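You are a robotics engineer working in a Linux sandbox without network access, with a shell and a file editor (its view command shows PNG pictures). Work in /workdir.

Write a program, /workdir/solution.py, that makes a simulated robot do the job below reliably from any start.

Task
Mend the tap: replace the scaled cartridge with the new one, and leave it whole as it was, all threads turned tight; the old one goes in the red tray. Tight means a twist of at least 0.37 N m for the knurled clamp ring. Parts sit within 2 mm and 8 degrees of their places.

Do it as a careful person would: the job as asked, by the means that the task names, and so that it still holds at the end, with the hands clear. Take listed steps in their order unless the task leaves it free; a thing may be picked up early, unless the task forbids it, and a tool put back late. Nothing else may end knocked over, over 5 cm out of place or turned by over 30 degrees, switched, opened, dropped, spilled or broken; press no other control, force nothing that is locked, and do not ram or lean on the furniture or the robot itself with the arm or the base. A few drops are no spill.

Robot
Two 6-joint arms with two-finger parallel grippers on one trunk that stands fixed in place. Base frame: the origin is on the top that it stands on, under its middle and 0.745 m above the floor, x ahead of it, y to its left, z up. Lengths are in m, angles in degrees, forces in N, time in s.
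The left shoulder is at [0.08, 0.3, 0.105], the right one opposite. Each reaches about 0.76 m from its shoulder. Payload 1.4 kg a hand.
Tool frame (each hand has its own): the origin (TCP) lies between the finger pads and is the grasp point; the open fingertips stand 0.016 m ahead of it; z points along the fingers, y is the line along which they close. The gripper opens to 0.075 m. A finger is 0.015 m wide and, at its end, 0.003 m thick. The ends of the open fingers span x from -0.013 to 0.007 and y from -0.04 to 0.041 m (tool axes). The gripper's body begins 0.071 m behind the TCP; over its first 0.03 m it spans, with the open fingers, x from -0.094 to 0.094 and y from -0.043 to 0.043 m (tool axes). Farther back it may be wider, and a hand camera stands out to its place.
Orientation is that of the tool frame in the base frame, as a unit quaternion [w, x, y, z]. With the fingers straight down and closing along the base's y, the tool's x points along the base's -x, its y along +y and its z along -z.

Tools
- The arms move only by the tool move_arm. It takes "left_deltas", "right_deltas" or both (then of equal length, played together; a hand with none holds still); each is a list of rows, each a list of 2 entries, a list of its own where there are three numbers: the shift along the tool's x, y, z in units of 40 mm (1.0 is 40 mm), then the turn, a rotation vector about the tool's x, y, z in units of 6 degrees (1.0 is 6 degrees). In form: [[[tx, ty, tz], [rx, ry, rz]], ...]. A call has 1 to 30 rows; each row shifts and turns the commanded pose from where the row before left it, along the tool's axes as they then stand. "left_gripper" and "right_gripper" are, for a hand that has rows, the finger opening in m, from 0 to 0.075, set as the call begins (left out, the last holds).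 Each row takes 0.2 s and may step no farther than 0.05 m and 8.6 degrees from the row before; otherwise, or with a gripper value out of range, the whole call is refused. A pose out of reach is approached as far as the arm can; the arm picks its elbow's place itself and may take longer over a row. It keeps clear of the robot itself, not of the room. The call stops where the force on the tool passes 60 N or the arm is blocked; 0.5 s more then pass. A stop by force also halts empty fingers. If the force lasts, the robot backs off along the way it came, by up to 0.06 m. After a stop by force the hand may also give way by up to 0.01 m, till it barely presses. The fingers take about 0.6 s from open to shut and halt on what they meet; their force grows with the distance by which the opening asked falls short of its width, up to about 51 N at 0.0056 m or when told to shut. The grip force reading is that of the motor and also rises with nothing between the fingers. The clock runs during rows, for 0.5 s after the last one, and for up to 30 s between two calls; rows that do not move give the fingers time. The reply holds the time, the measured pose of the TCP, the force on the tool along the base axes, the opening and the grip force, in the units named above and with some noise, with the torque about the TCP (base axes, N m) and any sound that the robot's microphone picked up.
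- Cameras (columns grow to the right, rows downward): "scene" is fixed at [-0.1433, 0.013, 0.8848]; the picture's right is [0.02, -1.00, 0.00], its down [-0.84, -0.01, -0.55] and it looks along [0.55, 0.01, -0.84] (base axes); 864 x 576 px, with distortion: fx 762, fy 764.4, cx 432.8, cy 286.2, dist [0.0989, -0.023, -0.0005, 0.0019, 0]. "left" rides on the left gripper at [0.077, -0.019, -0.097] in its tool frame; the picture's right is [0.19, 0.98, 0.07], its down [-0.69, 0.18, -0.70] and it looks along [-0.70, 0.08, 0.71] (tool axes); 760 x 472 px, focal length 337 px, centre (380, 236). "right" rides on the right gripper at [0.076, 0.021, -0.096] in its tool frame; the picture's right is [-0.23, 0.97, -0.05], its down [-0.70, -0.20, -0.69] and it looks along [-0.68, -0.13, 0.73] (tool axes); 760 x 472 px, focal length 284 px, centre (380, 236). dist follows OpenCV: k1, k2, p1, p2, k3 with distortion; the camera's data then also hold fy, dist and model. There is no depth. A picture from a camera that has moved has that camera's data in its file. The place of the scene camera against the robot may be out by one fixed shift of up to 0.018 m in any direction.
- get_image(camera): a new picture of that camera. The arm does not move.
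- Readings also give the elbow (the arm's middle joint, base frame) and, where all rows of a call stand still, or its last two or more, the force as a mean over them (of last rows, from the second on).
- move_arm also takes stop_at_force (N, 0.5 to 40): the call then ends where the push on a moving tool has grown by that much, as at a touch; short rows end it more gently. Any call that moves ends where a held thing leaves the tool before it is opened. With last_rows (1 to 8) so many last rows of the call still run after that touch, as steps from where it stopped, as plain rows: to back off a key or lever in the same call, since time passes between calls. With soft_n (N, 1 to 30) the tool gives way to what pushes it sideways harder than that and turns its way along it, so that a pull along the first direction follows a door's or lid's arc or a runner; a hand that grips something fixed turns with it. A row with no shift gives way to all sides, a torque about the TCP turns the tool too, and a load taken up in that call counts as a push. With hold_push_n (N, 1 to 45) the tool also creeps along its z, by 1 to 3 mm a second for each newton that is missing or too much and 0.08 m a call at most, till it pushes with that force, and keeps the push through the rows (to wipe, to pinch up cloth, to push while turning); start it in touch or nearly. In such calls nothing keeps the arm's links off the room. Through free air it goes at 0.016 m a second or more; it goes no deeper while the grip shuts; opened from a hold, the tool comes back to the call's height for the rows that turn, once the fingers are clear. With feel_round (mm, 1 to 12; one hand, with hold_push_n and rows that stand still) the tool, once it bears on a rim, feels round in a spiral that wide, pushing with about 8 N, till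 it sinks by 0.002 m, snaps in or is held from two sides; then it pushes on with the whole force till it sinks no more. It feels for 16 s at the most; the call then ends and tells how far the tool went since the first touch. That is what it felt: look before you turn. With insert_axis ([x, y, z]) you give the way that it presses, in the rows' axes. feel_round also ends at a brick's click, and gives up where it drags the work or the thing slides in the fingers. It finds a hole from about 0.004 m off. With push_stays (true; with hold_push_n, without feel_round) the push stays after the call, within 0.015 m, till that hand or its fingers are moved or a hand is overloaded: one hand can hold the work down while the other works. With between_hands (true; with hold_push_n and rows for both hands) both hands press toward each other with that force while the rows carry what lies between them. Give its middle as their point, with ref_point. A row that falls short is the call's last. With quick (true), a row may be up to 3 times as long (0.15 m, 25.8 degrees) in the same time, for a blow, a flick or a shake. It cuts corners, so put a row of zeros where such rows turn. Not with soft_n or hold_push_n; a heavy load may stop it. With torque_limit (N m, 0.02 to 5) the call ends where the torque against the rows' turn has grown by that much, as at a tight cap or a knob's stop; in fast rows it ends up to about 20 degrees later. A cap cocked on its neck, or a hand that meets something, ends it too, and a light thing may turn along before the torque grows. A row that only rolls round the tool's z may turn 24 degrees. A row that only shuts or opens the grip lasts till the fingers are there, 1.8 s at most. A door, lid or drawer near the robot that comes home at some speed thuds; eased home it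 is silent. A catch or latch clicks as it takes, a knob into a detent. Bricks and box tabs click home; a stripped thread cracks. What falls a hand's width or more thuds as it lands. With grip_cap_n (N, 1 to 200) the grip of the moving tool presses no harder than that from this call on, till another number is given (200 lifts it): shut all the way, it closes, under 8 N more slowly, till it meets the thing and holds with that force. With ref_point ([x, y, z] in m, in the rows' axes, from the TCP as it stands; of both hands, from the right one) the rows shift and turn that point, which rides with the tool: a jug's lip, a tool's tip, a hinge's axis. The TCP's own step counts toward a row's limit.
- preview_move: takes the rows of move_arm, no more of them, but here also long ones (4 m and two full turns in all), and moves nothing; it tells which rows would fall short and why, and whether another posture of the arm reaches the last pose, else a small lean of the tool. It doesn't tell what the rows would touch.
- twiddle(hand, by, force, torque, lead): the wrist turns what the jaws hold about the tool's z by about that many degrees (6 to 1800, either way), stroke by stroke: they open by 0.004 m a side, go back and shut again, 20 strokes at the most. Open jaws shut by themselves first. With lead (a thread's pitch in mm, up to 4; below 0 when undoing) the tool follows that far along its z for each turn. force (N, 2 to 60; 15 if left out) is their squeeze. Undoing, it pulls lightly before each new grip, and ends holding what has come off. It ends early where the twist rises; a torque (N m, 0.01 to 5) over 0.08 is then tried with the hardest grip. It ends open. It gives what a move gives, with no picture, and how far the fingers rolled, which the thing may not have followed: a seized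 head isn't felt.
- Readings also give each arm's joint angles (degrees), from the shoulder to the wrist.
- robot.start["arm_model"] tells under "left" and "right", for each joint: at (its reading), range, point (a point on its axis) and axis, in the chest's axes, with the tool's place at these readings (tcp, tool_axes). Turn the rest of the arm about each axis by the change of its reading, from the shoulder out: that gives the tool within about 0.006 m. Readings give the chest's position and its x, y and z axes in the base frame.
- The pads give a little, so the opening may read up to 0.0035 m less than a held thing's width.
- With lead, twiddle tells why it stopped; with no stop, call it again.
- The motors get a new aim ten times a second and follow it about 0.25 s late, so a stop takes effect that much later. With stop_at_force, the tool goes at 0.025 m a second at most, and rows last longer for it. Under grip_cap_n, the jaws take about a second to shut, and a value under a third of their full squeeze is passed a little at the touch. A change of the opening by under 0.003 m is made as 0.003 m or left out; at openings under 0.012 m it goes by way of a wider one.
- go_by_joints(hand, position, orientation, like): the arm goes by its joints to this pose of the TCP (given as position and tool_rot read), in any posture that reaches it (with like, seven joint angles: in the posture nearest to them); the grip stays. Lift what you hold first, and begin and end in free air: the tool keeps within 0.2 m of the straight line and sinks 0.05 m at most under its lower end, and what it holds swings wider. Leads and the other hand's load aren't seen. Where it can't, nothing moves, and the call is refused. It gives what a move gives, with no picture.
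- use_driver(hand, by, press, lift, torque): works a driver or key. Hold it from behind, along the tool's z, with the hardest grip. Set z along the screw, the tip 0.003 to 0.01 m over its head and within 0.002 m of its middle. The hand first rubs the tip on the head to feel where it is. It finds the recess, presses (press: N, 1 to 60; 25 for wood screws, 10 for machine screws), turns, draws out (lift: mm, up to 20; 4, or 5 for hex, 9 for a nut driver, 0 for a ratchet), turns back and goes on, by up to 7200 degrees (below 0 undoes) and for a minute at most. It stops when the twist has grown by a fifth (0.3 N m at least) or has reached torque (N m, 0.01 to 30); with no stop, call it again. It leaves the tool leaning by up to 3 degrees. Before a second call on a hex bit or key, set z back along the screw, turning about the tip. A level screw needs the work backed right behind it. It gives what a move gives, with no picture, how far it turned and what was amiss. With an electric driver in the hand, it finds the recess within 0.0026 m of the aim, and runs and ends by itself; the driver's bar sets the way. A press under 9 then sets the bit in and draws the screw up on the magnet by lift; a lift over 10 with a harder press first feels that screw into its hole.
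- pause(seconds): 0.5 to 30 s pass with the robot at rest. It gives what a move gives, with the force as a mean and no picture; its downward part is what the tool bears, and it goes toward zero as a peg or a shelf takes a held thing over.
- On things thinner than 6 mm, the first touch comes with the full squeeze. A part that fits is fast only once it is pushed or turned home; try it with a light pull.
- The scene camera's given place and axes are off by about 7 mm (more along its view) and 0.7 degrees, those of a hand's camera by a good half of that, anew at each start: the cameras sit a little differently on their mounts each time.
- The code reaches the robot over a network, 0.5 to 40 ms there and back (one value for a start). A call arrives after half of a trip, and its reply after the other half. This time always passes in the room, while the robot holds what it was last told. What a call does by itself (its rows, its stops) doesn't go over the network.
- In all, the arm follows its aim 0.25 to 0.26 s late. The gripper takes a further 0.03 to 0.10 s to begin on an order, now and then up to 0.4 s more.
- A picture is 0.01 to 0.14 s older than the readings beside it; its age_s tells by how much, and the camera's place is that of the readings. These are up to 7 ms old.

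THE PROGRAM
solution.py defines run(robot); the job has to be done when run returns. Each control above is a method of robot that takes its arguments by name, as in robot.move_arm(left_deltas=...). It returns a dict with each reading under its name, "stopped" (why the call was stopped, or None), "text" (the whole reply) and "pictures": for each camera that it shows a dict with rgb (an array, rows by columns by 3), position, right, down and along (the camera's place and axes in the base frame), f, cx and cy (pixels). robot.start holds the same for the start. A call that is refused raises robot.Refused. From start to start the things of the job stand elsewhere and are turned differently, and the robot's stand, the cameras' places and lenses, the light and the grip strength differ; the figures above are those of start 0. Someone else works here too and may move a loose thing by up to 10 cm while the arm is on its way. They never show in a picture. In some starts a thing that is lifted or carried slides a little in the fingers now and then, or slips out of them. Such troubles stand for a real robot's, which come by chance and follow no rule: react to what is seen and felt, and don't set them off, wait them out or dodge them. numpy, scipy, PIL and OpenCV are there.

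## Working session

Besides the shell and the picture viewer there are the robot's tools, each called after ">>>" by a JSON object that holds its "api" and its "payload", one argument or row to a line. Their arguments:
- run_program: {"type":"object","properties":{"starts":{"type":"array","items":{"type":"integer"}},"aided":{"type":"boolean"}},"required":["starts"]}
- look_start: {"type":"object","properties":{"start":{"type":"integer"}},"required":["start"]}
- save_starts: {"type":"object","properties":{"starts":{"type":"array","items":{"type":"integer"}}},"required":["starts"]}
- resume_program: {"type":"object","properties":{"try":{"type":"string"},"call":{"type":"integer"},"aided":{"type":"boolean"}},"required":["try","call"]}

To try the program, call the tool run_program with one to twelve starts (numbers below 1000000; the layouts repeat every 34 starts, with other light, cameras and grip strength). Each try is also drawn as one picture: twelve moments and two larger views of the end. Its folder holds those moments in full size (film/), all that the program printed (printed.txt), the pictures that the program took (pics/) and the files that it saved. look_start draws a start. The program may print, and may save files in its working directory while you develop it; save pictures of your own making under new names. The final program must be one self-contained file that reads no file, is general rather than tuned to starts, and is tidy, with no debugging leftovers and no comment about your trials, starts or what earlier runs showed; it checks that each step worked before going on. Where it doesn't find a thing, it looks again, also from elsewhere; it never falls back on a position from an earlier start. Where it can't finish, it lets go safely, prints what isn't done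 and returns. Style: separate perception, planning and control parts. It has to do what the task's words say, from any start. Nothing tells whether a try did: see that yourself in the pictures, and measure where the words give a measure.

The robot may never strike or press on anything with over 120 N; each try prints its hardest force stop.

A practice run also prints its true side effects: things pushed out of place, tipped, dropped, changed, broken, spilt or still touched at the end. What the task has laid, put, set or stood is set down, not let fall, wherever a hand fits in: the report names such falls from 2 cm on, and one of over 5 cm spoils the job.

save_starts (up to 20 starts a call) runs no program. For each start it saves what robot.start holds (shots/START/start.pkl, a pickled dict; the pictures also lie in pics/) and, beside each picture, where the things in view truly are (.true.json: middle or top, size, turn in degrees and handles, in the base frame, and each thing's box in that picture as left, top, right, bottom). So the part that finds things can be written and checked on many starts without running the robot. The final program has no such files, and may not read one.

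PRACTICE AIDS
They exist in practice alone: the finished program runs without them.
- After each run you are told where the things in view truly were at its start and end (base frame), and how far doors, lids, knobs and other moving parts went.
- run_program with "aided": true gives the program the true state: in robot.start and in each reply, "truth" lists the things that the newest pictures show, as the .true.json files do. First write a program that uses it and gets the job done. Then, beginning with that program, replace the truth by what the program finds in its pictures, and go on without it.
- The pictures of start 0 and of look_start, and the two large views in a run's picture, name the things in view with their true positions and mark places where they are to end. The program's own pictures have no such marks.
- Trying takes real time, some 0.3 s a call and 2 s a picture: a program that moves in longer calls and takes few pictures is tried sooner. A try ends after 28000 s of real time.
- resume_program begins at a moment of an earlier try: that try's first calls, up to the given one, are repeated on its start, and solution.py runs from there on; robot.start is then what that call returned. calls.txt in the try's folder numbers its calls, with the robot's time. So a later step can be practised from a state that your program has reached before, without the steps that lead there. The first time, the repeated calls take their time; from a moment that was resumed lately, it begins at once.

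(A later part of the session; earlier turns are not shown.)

```bash
cd /workdir && grep -n "Trouble\|DROP\|drop" runs/055_start59/say.txt | head -30; ls runs/055_start59 | head -40; cat tools/debug.py; cat tools/dev.py; grep -n "def perches" -A16 src/d_models.py
```

```text
231: 126   197         !! TEST DROP old cartridge ['take_off', 'pull_off']
412: 163   305       !! TROUBLE Trouble the old cartridge cannot be found
610: 197   425       !! TROUBLE Trouble the old cartridge cannot be found
807: 232   554       !! TROUBLE Trouble the old cartridge cannot be found
958: 257   650       !! TROUBLE Trouble the old cartridge cannot be found
1111: 284   763       !! TROUBLE Trouble the old cartridge cannot be found
1284: 314   888       !! TROUBLE Trouble the old cartridge cannot be found
1455: 344  1009       !! TROUBLE Trouble the old cartridge cannot be found
calls.txt
film
film.png
looks.pkl
moves.pkl
pics
printed.txt
say.txt
solution.py
state_0.pkl
state_11.pkl
state_111.pkl
state_130.pkl
state_163.pkl
state_164.pkl
state_197.pkl
state_198.pkl
state_232.pkl
state_233.pkl
state_257.pkl
state_258.pkl
state_284.pkl
state_285.pkl
state_314.pkl
state_315.pkl
state_345.pkl
state_43.pkl
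state_66.pkl
import pickle, time, traceback, base64, zlib, functools
class D:
    drops=0; calls=0; clock=0; depth=0; out=None; truth=None; job=None; looks=None; cpu=0; fits=[]
def say(*a):
    D.out.write('%4d %5.0f '%(D.calls,D.clock)+'  '*D.depth+' '.join(str(x) for x in a)+'\n'); D.out.flush()
class Proxy:
    def __init__(s,robot,start): s.r=robot; s.Refused=robot.Refused; s.start=start
    def __getattr__(s,name):
        def call(**k):
            h=D.job and D.job.world.held_by(D.job.world.left)
            if DROPS and h and 'left_deltas' in k and 'left_gripper' not in k and D.drops<DROPS[1] and h.name.split()[0] in DROPS[2]:
                by=[f.name for f in traceback.extract_stack()]
                if not {'push_home','let_go_on_tap','touch_down','release','start_on'}&set(by) and not ('pull_off' in by and D.job.rise_of(h)<0.004) and D.rng.random()<DROPS[0]*(1+len(k['left_deltas'])/4):
                    D.drops+=1; n=D.rng.integers(1,len(k['left_deltas'])+1); still=[[[0,0,0],[0,0,0]]]
                    call0(left_deltas=k['left_deltas'][:n]); say('!! TEST DROP',h.name,[b for b in by if hasattr(Job,b)][-2:])
                    call0(left_deltas=still*2,left_gripper=0.075); r=call0(left_deltas=still,left_gripper=0.0)
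                    return dict(r,stopped='test drop')
            return call0(**k)
        def call0(**k):
            D.calls+=1
            try: r=getattr(s.r,name)(**k)
            except s.r.Refused as e:
                say('!! REFUSED',name,str(e)[:200]); raise
            D.clock=r.get('clock',D.clock)
            if r.get('truth'): D.truth=r['truth']
            if name=='get_image':
                c=k['camera']; p=dict(r['pictures'][c]); p['png']=cv2.imencode('.png',np.asarray(p.pop('rgb'),np.uint8))[1]
                pickle.dump(dict(call=D.calls,cam=c,pic=p,state=snapshot(D.job.world),truth=r.get('truth')),D.looks); D.looks.flush()
            else:
                side=k.get('hand') or ('left' if 'left_deltas' in k else 'right')
                odd=[l for l in r['text'].split('\n') if l.strip() and not l.startswith(('clock','left','right','chest'))]
                say('.',name[:4],side[0],len(k.get(side+'_deltas',[])),{a:b for a,b in k.items() if a not in ('hand','position','orientation','like') and 'deltas' not in a} or '',
                    f1(np.array(r[side+'_position'])*1000),'w%.1f'%(r[side+'_gripper_width']*1000),'g%.0f'%r[side+'_finger_force'],'F',f1(r[side+'_wrist_force'],0),'Tz%.2f'%r[side+'_wrist_torque'][2],
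                    ('!! '+str(r['stopped'])) if r['stopped'] else '',('## '+' | '.join(odd)[:250]) if odd else '')
            return r
        return call
def nm(a):
    return getattr(a,'name',None) or getattr(a,'side',None) or getattr(a,'__name__',None) or ('%.4g'%a if isinstance(a,(int,float)) else a if isinstance(a,str) else '_')
def dump():
    j=D.job
    pickle.dump(dict(world=snapshot(j.world),start=D.start,arms=[{k:v for k,v in vars(a).items() if isinstance(v,(np.ndarray,float,int,bool))} for a in j.arms],
       job={k:v for k,v in vars(j).items() if isinstance(v,(str,float,int,bool,type(None),np.ndarray,set))},calls=D.calls),open('state_%d.pkl'%D.calls,'wb'))
def traced(cls,name):
    f=getattr(cls,name)
    @functools.wraps(f)
    def g(self,*a,**k):
        if name in ('attempt','screw_on_ring','line_up','start_on','twist_ring','fetch','recover'): dump()
        say('>'+name,*[nm(x) for x in a]); D.depth+=1
        try: return f(self,*a,**k)
        except Trouble as e:
            if not getattr(e,'said',0): say('!! TROUBLE',type(e).__name__,e); e.said=1
            raise
        finally: D.depth-=1
    setattr(cls,name,g)
for c_ in Job.__mro__[:-1]:
    for n_,f_ in list(vars(c_).items()):
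        if callable(f_) and not n_.startswith('_') and n_ not in ('view','look','rise_of','over_seat','ring_grip','ring_arc','steps','travel','look_from_both_sides','hand_direction','press_tap','outlooks','close_ups'): traced(c_,n_)
_best_fit=best_fit
def best_fit(*a,**k):
    f=_best_fit(*a,**k); D.fits=D.fits[-3:]+[f]; return f
_follow=View.follow
def follow(self,thing,*a,**k):
    w=self.world; D.fits=[]; cam=[n for n,c in w.cameras.items() if c is self.camera][0]; before=thing.within(self.camera)
    r=_follow(self,thing,*a,**k); extra=''
    if thing.parent in w.hands: extra+=' held'+six(thing.pose@turn(z=bearing(-inverse(thing.pose)[:3,0]))@turn(y=np.pi))
    if thing is not w.tap and w.known(w.tap) and length(thing.within(w.tap)[:2,3])<0.02:
        extra+=' ontap'+six(shift(z=-thing.model.seat)@thing.within(w.tap)@turn(z=0 if thing.model.period else -heading(thing.within(w.tap))))
        A,B=true_place(D.truth,'tap'),true_place(D.truth,thing.name)
        if A is not None and B is not None: extra+=' TRUE'+six(shift(z=-thing.model.seat)@inverse(A)@B,0)
    else:
        B=true_place(D.truth,thing.name)
        if B is not None and thing.parent not in w.hands: extra+=' err'+f1(np.r_[(thing.position-B[:3,3])*1000,wrap(heading(thing.place)-heading(B),thing.model.period or 1e-9)/DEG],0)
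    say('see',cam[0],thing.name,r,'/'.join('%.2f'%f.support for f in D.fits),'n%d'%(D.fits[0].count if D.fits else 0),'d'+six(inverse(before)@thing.within(self.camera)),extra); return r
View.follow=follow
_search=View.search
def search(self,thing,*a,**k):
    r=_search(self,thing,*a,**k); say('search',[n for n,c in self.world.cameras.items() if c is self.camera][0],thing.name,'%.2f'%r[0],six(r[1],0) if r[1] is not None else ''); return r
View.search=search
_key=View.key_scores
def key_scores(self,part,h):
    s=_key(self,part,h); b=h[np.argmax(s)]; B=true_place(D.truth,part.name)
    say('key %.0f'%(b/DEG),'%.1f'%s.max(),'next %.1f'%s[np.abs(wrap(h-b))>25*DEG].max(),'true %.0f'%(heading(B)/DEG%360) if B is not None else ''); return s
View.key_scores=key_scores
_bear=Arm.bear
def bear(self,way,*a,**k):
    try: return _bear(self,way,*a,**k)
    finally:
        w=self.world; h=w.held_by(self.hand)
        say('  bear',f1(k['force'],0) if 'force' in k else '','miss',six(pose(matrix=self.hand.place[:3,:3])@inverse(self.chain.forward(way[-1]))@self.chain.forward(self.hand.joints)@pose(matrix=self.hand.place[:3,:3].T)),
            ('ontap'+six(shift(z=-h.model.seat)@h.within(w.tap)@turn(z=0 if h.model.period else -heading(h.within(w.tap))))) if h and length(h.within(w.tap)[:2,3])<0.02 else '')
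Arm.bear=bear
_send=Arm.send
def send(self,aims,*a,**k):
    rec=dict(side=self.side,aim0=self.aim.copy(),q0=self.hand.joints.copy(),aims=np.array(aims),by=[f.name for f in traceback.extract_stack()[-9:-1] if f.name!='g'],held=nm(self.world.held_by(self.hand) or ''),sag=self.sag.copy())
    try: return _send(self,aims,*a,**k)
    finally: pickle.dump(dict(rec,q=self.hand.joints.copy(),call=D.calls,F=self.reply[self.side+'_wrist_force'],T=self.reply[self.side+'_wrist_torque']),D.moves); D.moves.flush()
Arm.send=send
_init=Job.__init__
def init(self,robot):
    _init(self,robot); D.job=self
    if RESUME:
        restore(self.world,RESUME['world']); vars(self).update(RESUME['job'])
        for a,d in zip(self.arms,RESUME['arms']): vars(a).update(d); a.take(robot.r.start)
Job.__init__=init
_steps=Job.steps
def steps(self):
    s=_steps(self)
    return (eval(FIRST,globals(),dict(j=self,w=self.world)) if FIRST else [])+s[SKIP:LAST]
Job.steps=steps
_run=run
def run(robot):
    global RESUME
    RESUME=pickle.loads(zlib.decompress(base64.b64decode(RESUME))) if isinstance(RESUME,str) else RESUME
    D.out=open('say.txt','w'); D.looks=open('looks.pkl','wb'); D.moves=open('moves.pkl','wb'); D.calls=RESUME['calls'] if RESUME else 0; D.truth=robot.start.get('truth')
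    D.rng=np.random.default_rng(int(abs(sum(robot.start['pictures']['scene']['position']))*1e6)+D.calls if robot.start.get('pictures',{}).get('scene') else D.calls)
    start=RESUME['start'] if RESUME else robot.start
    D.start=dict(start,pictures={c:dict(p,rgb=np.zeros((4,4,3),np.uint8)) for c,p in start['pictures'].items()})
    pickle.dump(start,D.looks); t0=time.process_time()
    try: _run(Proxy(robot,start))
    except Exception: say('!! CRASH',traceback.format_exc()); print(traceback.format_exc()[-500:])
    dump(); say('END cpu %.0f'%(time.process_time()-t0))

_route=Planner.route
def route(self,hand,target,opening=None):
    way=_route(self,hand,target,opening); c=self.clearance(hand,way,opening,travelling=True)*1000
    if c.min()<min(c[0],c[-1],14)-4: say('?? tight route',hand.side,f1([c[0],c.min(),c[-1]],0))
    return way
Planner.route=route
import sys,pickle,glob,json,os,time
sys.path.insert(0,'/workdir/tools')
for _f in sorted(glob.glob('/workdir/src/[a-y]_*.py')): exec(compile(open(_f).read(),_f,'exec'))
from mont import mont
np.set_printoptions(precision=2,suppress=True,linewidth=170)
def overlay(pic,solids,sc=3,pad=25,roi=None,flip=True,size=None):
    o=Outline(pic,solids)
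    if roi is None:
        px=o.pixels if len(o.pixels) else np.array([[0,0],[pic.width,pic.height]])
        x0,y0=np.maximum(px.min(0)-pad,0).astype(int); x1,y1=np.minimum(px.max(0)+pad,[pic.width,pic.height]).astype(int)
    else: x0,y0,x1,y1=roi
    if size: sc=size/max(x1-x0,y1-y0)
    im=cv2.resize(pic.rgb[y0:y1,x0:x1,::-1].astype(np.uint8),None,fx=sc,fy=sc,interpolation=cv2.INTER_CUBIC)
    for p,r in zip(o.pixels,o.rim):
        q=((p-[x0,y0]+0.5)*sc-0.5)*16
        cv2.circle(im,(int(q[0]),int(q[1])),14,(0,255,0) if r else (255,0,255),-1,cv2.LINE_AA,4)
    return np.ascontiguousarray(im[::-1,::-1]) if flip else im
def q2T(p,q): return pose(p,Rotation.from_quat([q[1],q[2],q[3],q[0]]).as_matrix())
def loadlog(run):
    """list of dicts: cam, pic, reading(last)"""
    L=pickle.load(open(sorted(glob.glob(f'/workdir/runs/{run}/log.pkl')+glob.glob(f'/workdir/runs/{run}_*/log.pkl'))[0],'rb')); out=[]; last=None
    for tag,r in L:
        if 'left_position' in r: last=r
        for c,p in r.get('pictures',{}).items():
            out.append(dict(tag=tag,cam=c,pic=Picture(p),read=last,truth=r.get('truth'),
                tool=q2T(last[c+'_position'],last[c+'_tool_rot']) if c!='scene' else None))
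    return out,L
def mm(T):
    s=as_six(T); return np.r_[s[:3]*1000,s[3:]/DEG]
def bundle(items,g0,gs,rounds=((10,6),(6,3),(3,2),(2,),(2,)),verbose=True,minsup=0.0):
    """items: list of (scene(g,l), local spread). g0 dict name->value, gs dict/number sigma (same units)."""
    names=list(g0); g=np.array([g0[n] for n in names],float); gi=g.copy()
    sg=np.array([gs.get(n,gs.get('*')) if isinstance(gs,dict) else gs for n in names],float)
    loc=[None]*len(items); D=lambda v:dict(zip(names,v))
    for reaches in rounds:
        H=np.diag(1/sg**2); b=-(g-gi)/sg**2; sups=[]
        for i,(sc,sp) in enumerate(items):
            f=Fit(lambda l:sc(D(g),l),np.diag(np.square(sp)),reaches,loc[i]); loc[i]=f.numbers; sups.append(f.support)
            if f.support<minsup: continue
            outs=[Outline(p,s) for p,s in sc(D(g),f.numbers)]; J=[]
            n=len(f.numbers)
            for k in range(n+len(g)):
                d=np.zeros(n+len(g)); d[k]=1e-5 if k<n else 0.01
                v=sc(D(g+d[n:]),f.numbers+d[:n])
                J.append(np.concatenate([o.offsets(x[1]) for o,x in zip(outs,v)])/d[k])
            J=np.array(J).T; J[np.abs(J)>1e5]=0
            r=reaches[-1]
            for o in outs: o.search(r)
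            found,score,w=(np.concatenate([getattr(o,a) for o in outs]) for a in ('found','score','weight'))
            s=max(0.45*r,0.6); m=score*np.exp(-0.5*(found/s)**2); sh=m/(m.sum(1,keepdims=True)+0.2); t=w/(5*(0.7*s)**2)
            A=J.T@(J*(t*sh.sum(1))[:,None]); c=J.T@(t*(sh*found).sum(1))
            A[:n,:n]+=f.prior; c[:n]-=f.prior@f.numbers
            K=np.linalg.solve(A[:n,:n],A[:n,n:]).T
            H+=A[n:,n:]-K@A[:n,n:]; b+=c[n:]-K@c[:n]
        g=g+np.linalg.solve(H,b); sd=np.sqrt(np.diag(np.linalg.inv(H)))
    if verbose: print(' '.join(f'{n}={v:.2f}({s:.2f})' for n,v,s in zip(names,g,sd))); print('support',np.array(sups))
    return D(g),loc
def views(run):
    L=pickle.load(open(glob.glob(f'/workdir/runs/{run}*/log.pkl')[0],'rb')); V=[];last=None
    for t,r in L:
        if 'left_position' in r: last=r
        if 'cam_from_tap' in r:
            c,p=list(r['pictures'].items())[0]
            V.append(dict(tag=t,cam=c,pic=Picture(p),T=r['cam_from_tap'],mount=r['mount'],w=last[c+'_gripper_width'],truth=r.get('truth')))
    return V
def frozen(f,g0):
    """same edge counts whatever g is"""
    ref=f(g0)
    def h(g):
        out=[]
        for s,r in zip(f(g),ref):
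            if s is r: out.append(s)
            elif isinstance(s,Lathe): s.counts=r.counts; out.append(s)
            else: out.append(Loft(s.sections/MM,s.frame,s.colour,s.weight,r.counts))
        return out
    return h
def item(v,f,g0,sp=(1.5,0.5),T=None):
    hs=[(s,v['mount']) for s in hand_solids(v['w'])]; f=frozen(f,g0); T=v['T'] if T is None else T
    return (lambda g,l:[(v['pic'],[(s,T@nudge(l)) for s in f(g)]+hs)],[sp[0]*MM]*3+[sp[1]*DEG]*3)

def truth(s):
    T={}
    for c in ('scene','left','right'):
        for t in json.load(open(f'/workdir/shots/{s}/pics/000_{c}.true.json'))['things']:
            if 'centre' in t: T[t['name']]=t
    return T
OFFS={'spare basin mixer':32,'new cartridge':1.7,'scaled cartridge':1.7,'mixer lever':33.4,'mixer leaflet':-22.5}
def true_pose(t): return shift(*t['centre'][:2],t['foot_top_z'][0])@turn(z=t['yaw']*DEG)@shift(y=OFFS.get(t['name'],0)*MM)
def start(s): return pickle.load(open(f'/workdir/shots/{s}/start.pkl','rb'))
exec(open('/workdir/tools/snap.py').read())
def stream(path):
    out=[]
    with open(path,'rb') as f:
        while True:
            try: out.append(pickle.load(f))
            except (EOFError,pickle.UnpicklingError): return out
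class Run:
    def __init__(s,name):
        L=stream(f'/workdir/runs/{name}/looks.pkl'); s.start=L[0]; s.looks={l['call']:l for l in L[1:]}; s.w=World(s.start); s.name=name
    def data(s,call):
        l=s.looks[call]; return dict(l['pic'],rgb=cv2.imdecode(l['pic']['png'],1))
    def view(s,call):
        l=s.looks[call]; restore(s.w,l['state']); return View(s.w,l['cam'],s.data(call))
    def show(s,call,follow=(),size=520,things=None,hand=True,roi=None,raw=False):
        v=s.view(call); w=s.w
        for n in follow: v.follow(getattr(w,n))
        fb=inverse(v.camera.place); th=[getattr(w,n) for n in things] if things else [t for t in w.things if w.known(t)]
        so=[(x,fb@t.place) for t in th for x in t.model.solids]
        if roi is None and things:
            px=Outline(v.picture,so).pixels
            if len(px): c=(px.min(0)+px.max(0))/2; h=(px.max(0)-px.min(0)).max()/2+30; roi=[int(x) for x in (*np.maximum(c-h,0),*np.minimum(c+h,[v.picture.width,v.picture.height]))]
        if hand and v.camera.parent: so+=[(x,fb@v.camera.parent.place) for x in hand_solids(v.camera.parent.opening,1.0)]
        if roi is None: roi=(0,0,v.picture.width,v.picture.height)
        if raw: so=[(so[0][0],shift(z=-1))]
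        return overlay(v.picture,so,roi=roi,size=size,flip=v.camera.parent is not None)
def moves_of(name,skip=('plug',)):
    r=Run(name); last={}
    for c,l in r.looks.items():
        for t in l['truth'] or []:
            if 'centre' in t and not any(k in t['name'] for k in skip):
                p=np.array(t['centre']); n=t['name']
                if n in last and length(p-last[n][1])>0.004 and p[2]<0.06 and last[n][1][2]<0.06 or (n in last and 'leaflet' in n and length(p-last[n][1])>0.004): print(name,last[n][0],'->',c,n,np.round((p-last[n][1])*1000))
                last[n]=(c,p)
def sends_of(n):
    f=open('/workdir/runs/%s/moves.pkl'%n,'rb'); out=[]
    while 1:
        try: out.append(pickle.load(f))
        except EOFError: return out
109:    def perches(self, angle):
110-        """Poses in which it may hang on the tap, on its way in or hooked over the stem, and their slack in mm."""
111-        result = [(shift(z=self.seat + rise) @ turn(z=angle), 1 + 2 * (rise / self.travel) ** 2)
112-                  for rise in np.arange(0, self.travel + 5 * MM, 5 * MM)]
113-        for side, (lean, aside, height) in itertools.product(range(0, 360, 30), self.hooks):
114-            result.append((turn(z=side * DEG) @ shift(aside * MM, 0, height * MM) @ turn(y=lean * DEG)
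115-                           @ turn(z=angle - side * DEG) @ pose(-self.middle), 3))
116-        return result
117-
118-    def squared(self, direction):
119-        """The direction of a grip once the fingers have turned the part to lie flat against them."""
120-        return direction - self.square * wrap(direction, np.pi / 2)
121-
122-    def grip(self, direction, lean):
123-        """The tool's pose in the part's frame."""
124-        return turn(z=direction) @ shift(0.5 * MM, 0, self.tips) @ leaning(0, lean) @ inverse(FINGERTIP)
125-
```

```bash
cd /workdir && sed -n 225,290p runs/055_start59/say.txt | cut -c1-190
```

```text
 123   194           bear [0 0 12] miss [1.7 -0.1 0.5 0.1 -0.3 0.0] ontap[-0.7 1.4 2.6 0.1 0.2 0.1]
 124   195         . move l 2  [322.4 46.7 160.0] w8.0 g58 F [-2 3 -16] Tz0.11  
 124   195           bear [0 0 15] miss [2.4 0.3 0.2 0.2 -0.3 0.3] ontap[-1.6 1.5 2.9 0.1 0.3 0.4]
 125   196         . move l 2  [321.9 46.1 161.6] w8.0 g58 F [6 -5 -13] Tz0.01  
 125   196           bear [0 0 18] miss [2.0 -0.4 1.5 0.1 -0.7 0.0] ontap[-1.1 2.1 4.4 0.4 0.5 0.1]
 126   197         . move l 2  [322.5 46.0 165.2] w8.0 g58 F [-1 2 -18] Tz0.04  
 126   197         !! TEST DROP old cartridge ['take_off', 'pull_off']
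 127   198         . move l 2 {'left_gripper': 0.075} [343.8 25.8 229.7] w74.9 g0 F [3 -2 2] Tz-0.01  
 128   199         . move l 1 {'left_gripper': 0.0} [342.3 25.7 230.0] w0.0 g45 F [1 -0 1] Tz0.01  
 129   200         . go_b l 0  [342.3 25.4 229.5] w0.0 g45 F [-1 1 -1] Tz-0.04  
 130   201         . go_b r 0  [323.6 12.7 28.8] w0.0 g43 F [0 -2 1] Tz0.02  
 130   201           bear [0 0 21] miss [13.4 -13.3 72.2 -9.6 -11.5 -0.2] 
 130   201         !! TROUBLE Dropped the old cartridge slipped out of the fingers
 130   201   >recover _
 130   201     >get_clear
 130   201     >rest right left
 131   201       . move r 1  [324.6 12.2 28.9] w0.0 g42 F [-0 0 1] Tz-0.02  
 132   203       . move r 5  [322.5 -28.7 70.9] w0.0 g42 F [1 0 -2] Tz-0.06  
 133   206       . move r 12 {'right_gripper': 0.075} [307.7 -392.8 205.7] w74.5 g0 F [2 0 1] Tz-0.02  
 134   209       . move l 11 {'left_gripper': 0.075} [312.7 381.6 207.4] w74.5 g0 F [1 -1 1] Tz-0.06  
 134   209     >seek old cartridge _ 0.25
 134   209       >rest right left
 135   209       see s tap True 0.57/0.58 n870 d[-1.0 0.6 -0.5 -0.0 0.0 -0.1]  err[-14 5 2 1]
 135   209       see s grey tray True 0.81/0.81 n322 d[-0.1 -0.0 0.1 0.0 -0.0 -0.0]  err[-17 10 1 2]
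 135   209       see s red tray True 0.84/0.84 n199 d[-0.5 0.0 -0.1 0.0 -0.0 0.1]  err[-15 2 1 0]
 135   209       see s new cartridge True 0.55/0.55 n321 d[0.4 -0.4 -0.9 0.0 0.0 0.5]  err[-15 11 -0 -65]
 135   209       see s clamp ring False 0.05/0.07 n218 d[0.0 -0.0 0.0 -0.0 -0.0 -0.0] 
 135   209       see s dome True 0.69/0.70 n209 d[0.6 0.9 1.0 0.1 0.0 -0.1]  err[-17 8 1 0]
 135   209       see s lever True 0.59/0.59 n285 d[0.5 -1.3 0.3 -0.1 -0.1 -0.2]  err[-18 1 1 1]
 135   209       see s leaflet True 0.63/0.63 n682 d[0.8 -0.3 0.6 0.0 -0.0 -0.1] 
 135   209       search scene old cartridge 0.23 [327 -134 11 60 -43 -8]
 135   209       >rest right left
 136   217       . move l 11 {'left_gripper': 0.075} [287.3 11.7 181.0] w74.5 g0 F [-2 2 -2] Tz-0.03  
 137   217       see l tap True 0.58/0.58 n789 d[-0.7 2.0 -0.2 0.2 0.2 0.1]  err[-15 4 2 1]
 137   217       see l grey tray True 0.84/0.83 n232 d[-0.5 -0.1 -0.4 -0.0 0.1 -0.1]  err[-18 9 1 2]
 137   217       see l red tray None  n0 d[0.0 0.0 0.0 -0.0 -0.0 -0.0]  err[-16 2 1 0]
 137   217       see l new cartridge True 0.60/0.65 n337 d[0.4 0.8 -1.5 0.0 0.1 -0.6]  err[-16 11 -1 -66]
 137   217       see l clamp ring True 0.69/0.69 n216 d[-1.8 -0.7 0.1 -0.1 0.0 0.0]  err[-20 6 1 -0]
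 137   217       see l dome True 0.67/0.67 n100 d[0.6 0.6 0.5 0.1 0.0 -0.1]  err[-17 7 1 0]
 137   217       see l lever None  n0 d[0.0 0.0 0.0 0.0 -0.0 -0.0]  err[-18 1 1 1]
 137   217       see l leaflet True 0.63/0.64 n254 d[0.6 -0.2 1.1 0.1 0.0 0.0]  err[-10 10 1 1]
 137   217       search left old cartridge 0.30 [327 -124 -0 67 1 -2]
 137   217       see l old cartridge True 0.31/0.31 n122 d[1.2 -2.8 0.4 -1.6 -0.4 1.0]  err[-1 -183 -84 138]
 137   217       >inspect old cartridge
 137   217         >rest left
 138   226           . move l 11 {'left_gripper': 0.075} [315.1 385.7 208.0] w74.5 g0 F [2 1 -0] Tz-0.02  
 139   228         . move r 8 {'right_gripper': 0.075} [354.8 -167.5 79.4] w74.5 g0 F [-2 -2 -0] Tz0.03  
 140   228         see r tap True 0.63/0.63 n261 d[4.3 -3.0 0.4 -0.5 -0.6 0.5]  err[-15 4 1 1]
 140   228         see r grey tray True 0.83/0.82 n124 d[0.5 -1.3 -0.8 0.1 0.1 -0.2]  err[-17 8 0 1]
 140   228         see r red tray None  n0 d[0.0 -0.0 -0.0 0.0 -0.0 -0.0]  err[-16 2 1 0]
 140   228         see r new cartridge None  n0 d[0.0 0.0 -0.0 0.0 0.0 -0.0]  err[-16 11 -1 -66]
 140   228         see r clamp ring None  n0 d[0.0 0.0 0.0 0.0 -0.0 0.0]  err[-20 6 1 0]
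 140   228         see r dome None  n0 d[0.0 0.0 0.0 -0.0 0.0 -0.0]  err[-17 7 1 -0]
 140   228         see r lever None  n0 d[0.0 0.0 -0.0 -0.0 -0.0 -0.0]  err[-19 2 1 1]
 140   228         see r leaflet True 0.74/0.75 n97 d[-0.8 -1.4 0.7 0.1 0.1 0.3]  err[-10 10 2 1]
 140   228         search right old cartridge 0.18 [302 -166 32 38 134 68]
 141   234         . move r 11 {'right_gripper': 0.075} [366.7 -155.2 81.7] w74.5 g0 F [1 -1 -0] Tz0.01  
 142   234         see r tap True 0.60/0.59 n378 d[-0.8 -2.9 1.5 -0.4 0.2 0.2]  err[-15 5 1 1]
 142   234         see r grey tray True 0.84/0.84 n203 d[0.4 -0.8 -0.7 0.0 0.1 -0.1]  err[-17 9 0 2]
 142   234         see r red tray True 0.60/0.60 n201 d[0.6 -1.3 -0.9 0.0 -0.1 0.1]  err[-16 1 0 0]
 142   234         see r new cartridge True 0.39/0.40 n225 d[0.2 1.7 -1.8 -0.4 0.2 0.5]  err[-16 11 -1 -66]
 142   234         see r clamp ring None  n0 d[0.0 0.0 -0.0 -0.0 -0.0 0.0]  err[-21 7 1 -0]
 142   234         see r dome True 0.68/0.67 n185 d[-0.8 2.1 -1.9 -0.3 -0.2 -0.1]  err[-15 8 1 -0]
 142   234         see r lever True 0.59/0.59 n239 d[-1.1 -0.3 -0.8 0.1 0.1 -0.1]  err[-18 2 1 1]
 142   234         see r leaflet None  n0 d[0.0 -0.0 0.0 -0.0 -0.0 0.0]  err[-10 11 2 1]
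 142   234         search right old cartridge 0.22 [349 -179 25 17 156 74]
```

```bash
cd /workdir && cat src/i_control.py; sed -n 316,346p src/j_job.py
```

```text
# ======================================================================================
# Control of one arm, whose joints are springs with friction
# ======================================================================================

FAST, NEAR, SLOW, CREEP = (0.042, 8.2 * DEG), (0.016, 6 * DEG), (0.004, 2 * DEG), (0.001, 1 * DEG)


class Stopped(Trouble):
    """A hand's move ended before its last row."""

    def __init__(self, hand, reason):
        super().__init__(reason)
        self.hand = hand


class Dropped(Trouble):
    """What the hand held has left it."""

    def __init__(self, thing):
        super().__init__("the " + thing.name + " slipped out of the fingers")
        self.thing = thing


class Arm:
    """Moves an arm along joint readings. A pace is the longest shift and turn of one row."""
    STIFFNESS = np.array([80.0, 80.0, 80.0, 10.0, 10.0, 10.0])
    FRICTION = np.array([0.1, 0.24, 0.27, 0.22, 0.1, 0.15]) * DEG
    LONGEST_LEAD = 0.2

    def __init__(self, robot, world, hand, both):
        self.robot, self.world, self.hand, self.side, self.chain = robot, world, hand, hand.side, hand.chain
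        self.aim, self.sag, self.way = hand.joints, np.zeros(6), np.zeros(6)
        self.reply, self.both, self.heard = robot.start, both, ""

    def take(self, reply):
        for arm in self.both:
            arm.reply = reply
            arm.hand.read(reply)
            arm.heard += "".join(line for line in reply["text"].splitlines() if line.startswith("heard"))

    def holds(self, part):
        return abs(self.hand.opening - part.width) < 3.5 * MM and self.is_gripping()

    def is_gripping(self):
        return self.hand.opening > 1 * MM and self.reply[self.side + "_finger_force"] > 3

    def regain(self):
        """After a stop it is not known what the arm is told, so it is told to stay where it is."""
        self.aim = self.hand.joints
        try:
            self.take(self.robot.go_by_joints(hand=self.side, position=list(self.reply[self.side + "_position"]),
                                              orientation=list(self.reply[self.side + "_tool_rot"]),
                                              like=list(self.reply[self.side + "_joint angles"])))
        except self.robot.Refused:
            pass

    def send(self, aims, opening=None, **options):
        """Plays one row to each aim."""
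        poses = self.chain.forward(np.vstack([self.aim, aims]))
        rows = [[(step[:3] / 0.04).tolist(), (step[3:] / (6 * DEG)).tolist()]
                for step in np.round(as_six(inverse(poses[:-1]) @ poses[1:]), 9)]
        if opening is not None:
            options[self.side + "_gripper"] = float(np.clip(opening, 0, OPEN))
        for first in range(0, len(rows), 30):
            self.take(self.robot.move_arm(**{self.side + "_deltas": rows[first:first + 30]}, **options))
            self.aim = aims[:first + 30][-1]
            problem = self.reply["stopped"] or ("out of reach" in self.reply["text"] and "a pose was out of reach")
            for arm in self.both if problem else ():
                arm.regain()
            for held in filter(None, map(self.world.held_by, self.world.hands)):
                if held.parent.opening < max(held.width - 7 * MM, 0.3 * held.width):
                    held.lose()
                    raise Dropped(held)
            if problem:
                raise Stopped(self.hand, str(problem))

    def follow(self, way, lead, pace, **options):
        """Goes along joint readings, with an aim that leads them by so much at the end."""
        way = np.vstack([self.hand.joints, way])

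        def rows_needed(joints):
            poses = self.chain.forward(joints)
            steps = as_six(inverse(poses[:-1]) @ poses[1:])
            rows = np.maximum(length(steps[:, :3]) / pace[0], length(steps[:, 3:]) / pace[1])
            return np.r_[0, np.cumsum(rows + 1e-9)]

        share = rows_needed(way)[:, None] / rows_needed(way)[-1]
        aims = np.clip(way + (1 - share) * (self.aim - way[0]) + share * lead,
                       self.chain.low + 0.3 * DEG, self.chain.high - 0.3 * DEG)
        aims[0] = self.aim
        gone = rows_needed(aims)
        speeds = np.ones(1) if gone[-1] < 0.6 else np.r_[0.7, np.ones(int(np.ceil(max(gone[-1] - 1.1, 0)))), 0.45]
        marks = np.cumsum(speeds) / speeds.sum() * gone[-1]
        self.send(np.array([np.interp(marks, gone, column) for column in aims.T]).T, **options)

    def through(self, targets):
        """The joint readings for a run of true tool poses."""
        joints, short = self.hand.readings_for(targets, self.hand.joints)
        if short.max() > 1 * MM or self.chain.margin(joints[-1]) < -1 * DEG:
            raise Unreachable("a pose is out of reach")
        return joints

    def line(self, *targets):
        """The joint readings along straight lines from where the tool is through the targets."""
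        return self.through([blend(A, B, share) for A, B in zip((self.hand.place, *targets), targets)
                             for share in np.linspace(0.1, 1, 10)])

    def lead_for(self, way):
        """By how much the aim has to lead so that friction stops each joint at the end of the way."""
        gaps = way[-1] - np.vstack([self.hand.joints, way])
        for joint, column in enumerate(gaps.T):
            clear = column[np.abs(column) > min(0.5 * DEG, np.abs(column).max() * 0.9)]
            if len(clear) and abs(clear[-1]) > 0.04 * DEG:
                self.way[joint] = np.sign(clear[-1])
        return self.sag + self.way * self.FRICTION

    def move(self, way, pace, **options):
        """Moves through free air, and learns from where the arm comes to rest."""
        self.follow(way, self.lead_for(way), pace, **options)
        self.sag = np.clip(self.sag + 0.3 * np.clip(way[-1] - self.hand.joints, -0.5 * DEG, 0.5 * DEG), -DEG, DEG)

    def slide(self, target, pace=NEAR, **options):
        self.move(self.line(target), pace, **options)

    def toward(self, target, **options):
        """Goes straight toward a pose, as far as the arm reaches."""
        targets = [blend(self.hand.place, target, share) for share in np.linspace(0.1, 1, 10)]
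        joints, short = self.hand.readings_for(targets, self.hand.joints)
        within = (short < 1 * MM) & (self.chain.margin(joints) > -1 * DEG)
        self.move(np.vstack([self.hand.joints, joints[within]]), NEAR, **options)

    def rise(self, height):
        self.toward(raised(self.hand.place, height))

    def back_off(self):
        """Leaves what the open fingers are round, for a place from which the camera sees it."""
        target = lookout(self.hand.place)
        self.toward(drawn(self.hand.place, 22 * MM))
        self.toward(target, opening=OPEN)

    def is_over(self, target, tolerance):
        return length((target[:3, 3] - self.hand.position)[:2]) < tolerance

    def settle(self, target, tolerance, tries=2):
        """Corrects the hand's place until it is within the tolerance sideways, and twice that in height."""
        for _ in range(tries):
            if length((target[:3, 3] - self.hand.position) * [1, 1, 0.5]) < tolerance:
                return
            self.slide(target)

    def bear(self, way, force=(0, 0, 0), pace=NEAR, twist=0.0, **options):
        """Goes along joint readings and ends up with a force at the fingertips and a twist about the vertical."""
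        tool, slopes = self.chain.slopes(way[-1] + self.hand.offsets)
        wrench = np.r_[force, np.cross(tool[:3, :3] @ FINGERTIP[:3, 3], force) + twist * UP]
        lead = wrench @ slopes / self.STIFFNESS
        lead /= max(length(slopes[:3] @ lead) / self.LONGEST_LEAD, 1)
        self.follow(way, self.lead_for(way) + lead, pace, **options)

    def wind(self, way, limit, force=(0, 0, 0)):
        """Turns along joint readings until the twist has grown by the limit. Tells whether it did."""
        try:
            self.bear(way, force, FAST, torque_limit=limit)
        except Stopped:
            return True
        return False

    def twist(self):
        """The torque about the vertical that the hand puts on what it holds."""
        return -self.reply[self.side + "_wrist_torque"][2]

    def relax(self):
        self.follow([self.hand.joints], self.sag, FAST)

    def fingers(self, opening, force=200):
        self.send([self.aim], opening, grip_cap_n=force)

    def release(self, part):
        """Opens the fingers round a part, after taking off any strain that would make the hand spring away."""
        if np.abs(self.aim - self.hand.joints - self.sag).max() > 0.5 * DEG:
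            self.relax()
        self.fingers(part.width + 0.02)

    def touch_down(self, target, deepest=20 * MM):
        """Lowers the hand to a pose, and on below it, until something stops it. Tells whether something did."""
        for depth in np.arange(4 * MM, deepest, 4 * MM):
            self.bear(self.line(raised(target, -depth)), pace=SLOW)
            if self.hand.position[2] > target[2, 3] - depth + 2.5 * MM:
                return True
        return False
        """Lowers a part until it has begun to fit. If it lands on the rim, it is tipped and drawn over that."""
        arm, rim, tip = self.left, part.model.travel, (-5 if part is self.world.new else 5) * DEG

        def lower(side, rise, offset, share, down, drag=0.0):
            aside = turn(z=side) @ shift(offset * MM) @ turn(y=share * tip) @ turn(z=-side)
            way = arm.line(self.over_seat(part, angle, rim + rise * MM, aside))
            arm.bear(way, -down * UP - drag * (self.tap.place @ turn(z=angle + side))[:3, 0], SLOW)
            return self.rise_of(part) < rim - 3.5 * MM

        if lower(0, -3, 0, 0, 2.5) or lower(0, -4, 0, 0, 6):
            return
        for side in (45 + 135 * np.arange(7)) * DEG:
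            lower(side, 5, 3, 1, 0)
            self.look(arm, self.tap, also=[part])
            lower(side, -1, 3, 1, 2)
            lower(side, -3, -1, 1, 3, 4)
            if lower(side, -6, 0, 0, 3, 2) or lower(side, -6, 0, 0, 6):
                return
        raise Trouble("the " + part.name + " does not go on")

    def push_home(self, part):
        """Pushes straight down. Whenever the part does not go on, it is pushed harder, and wiggled to find its key."""
        arm, start, first = self.left, self.world.left.place, self.rise_of(part)
        axis, (firm, hardest), force, stalls = pose(part.position), part.model.push, 4.0, 0
        while force <= hardest and not (stalls > 1 and force > firm and self.rise_of(part) < 1 * MM):
            before = self.rise_of(part)
            target = raised(start, before - np.clip(before, 0, 5 * MM) - first)
            wiggle = (6, -6, 0) if stalls and part.model.period and before > 4 * MM else (0,)
            way = arm.line(*(axis @ turn(z=angle * DEG) @ inverse(axis) @ target for angle in wiggle))
            arm.bear(way, -force * UP, (0.008, 3 * DEG))
            if "snap" in arm.heard:
```

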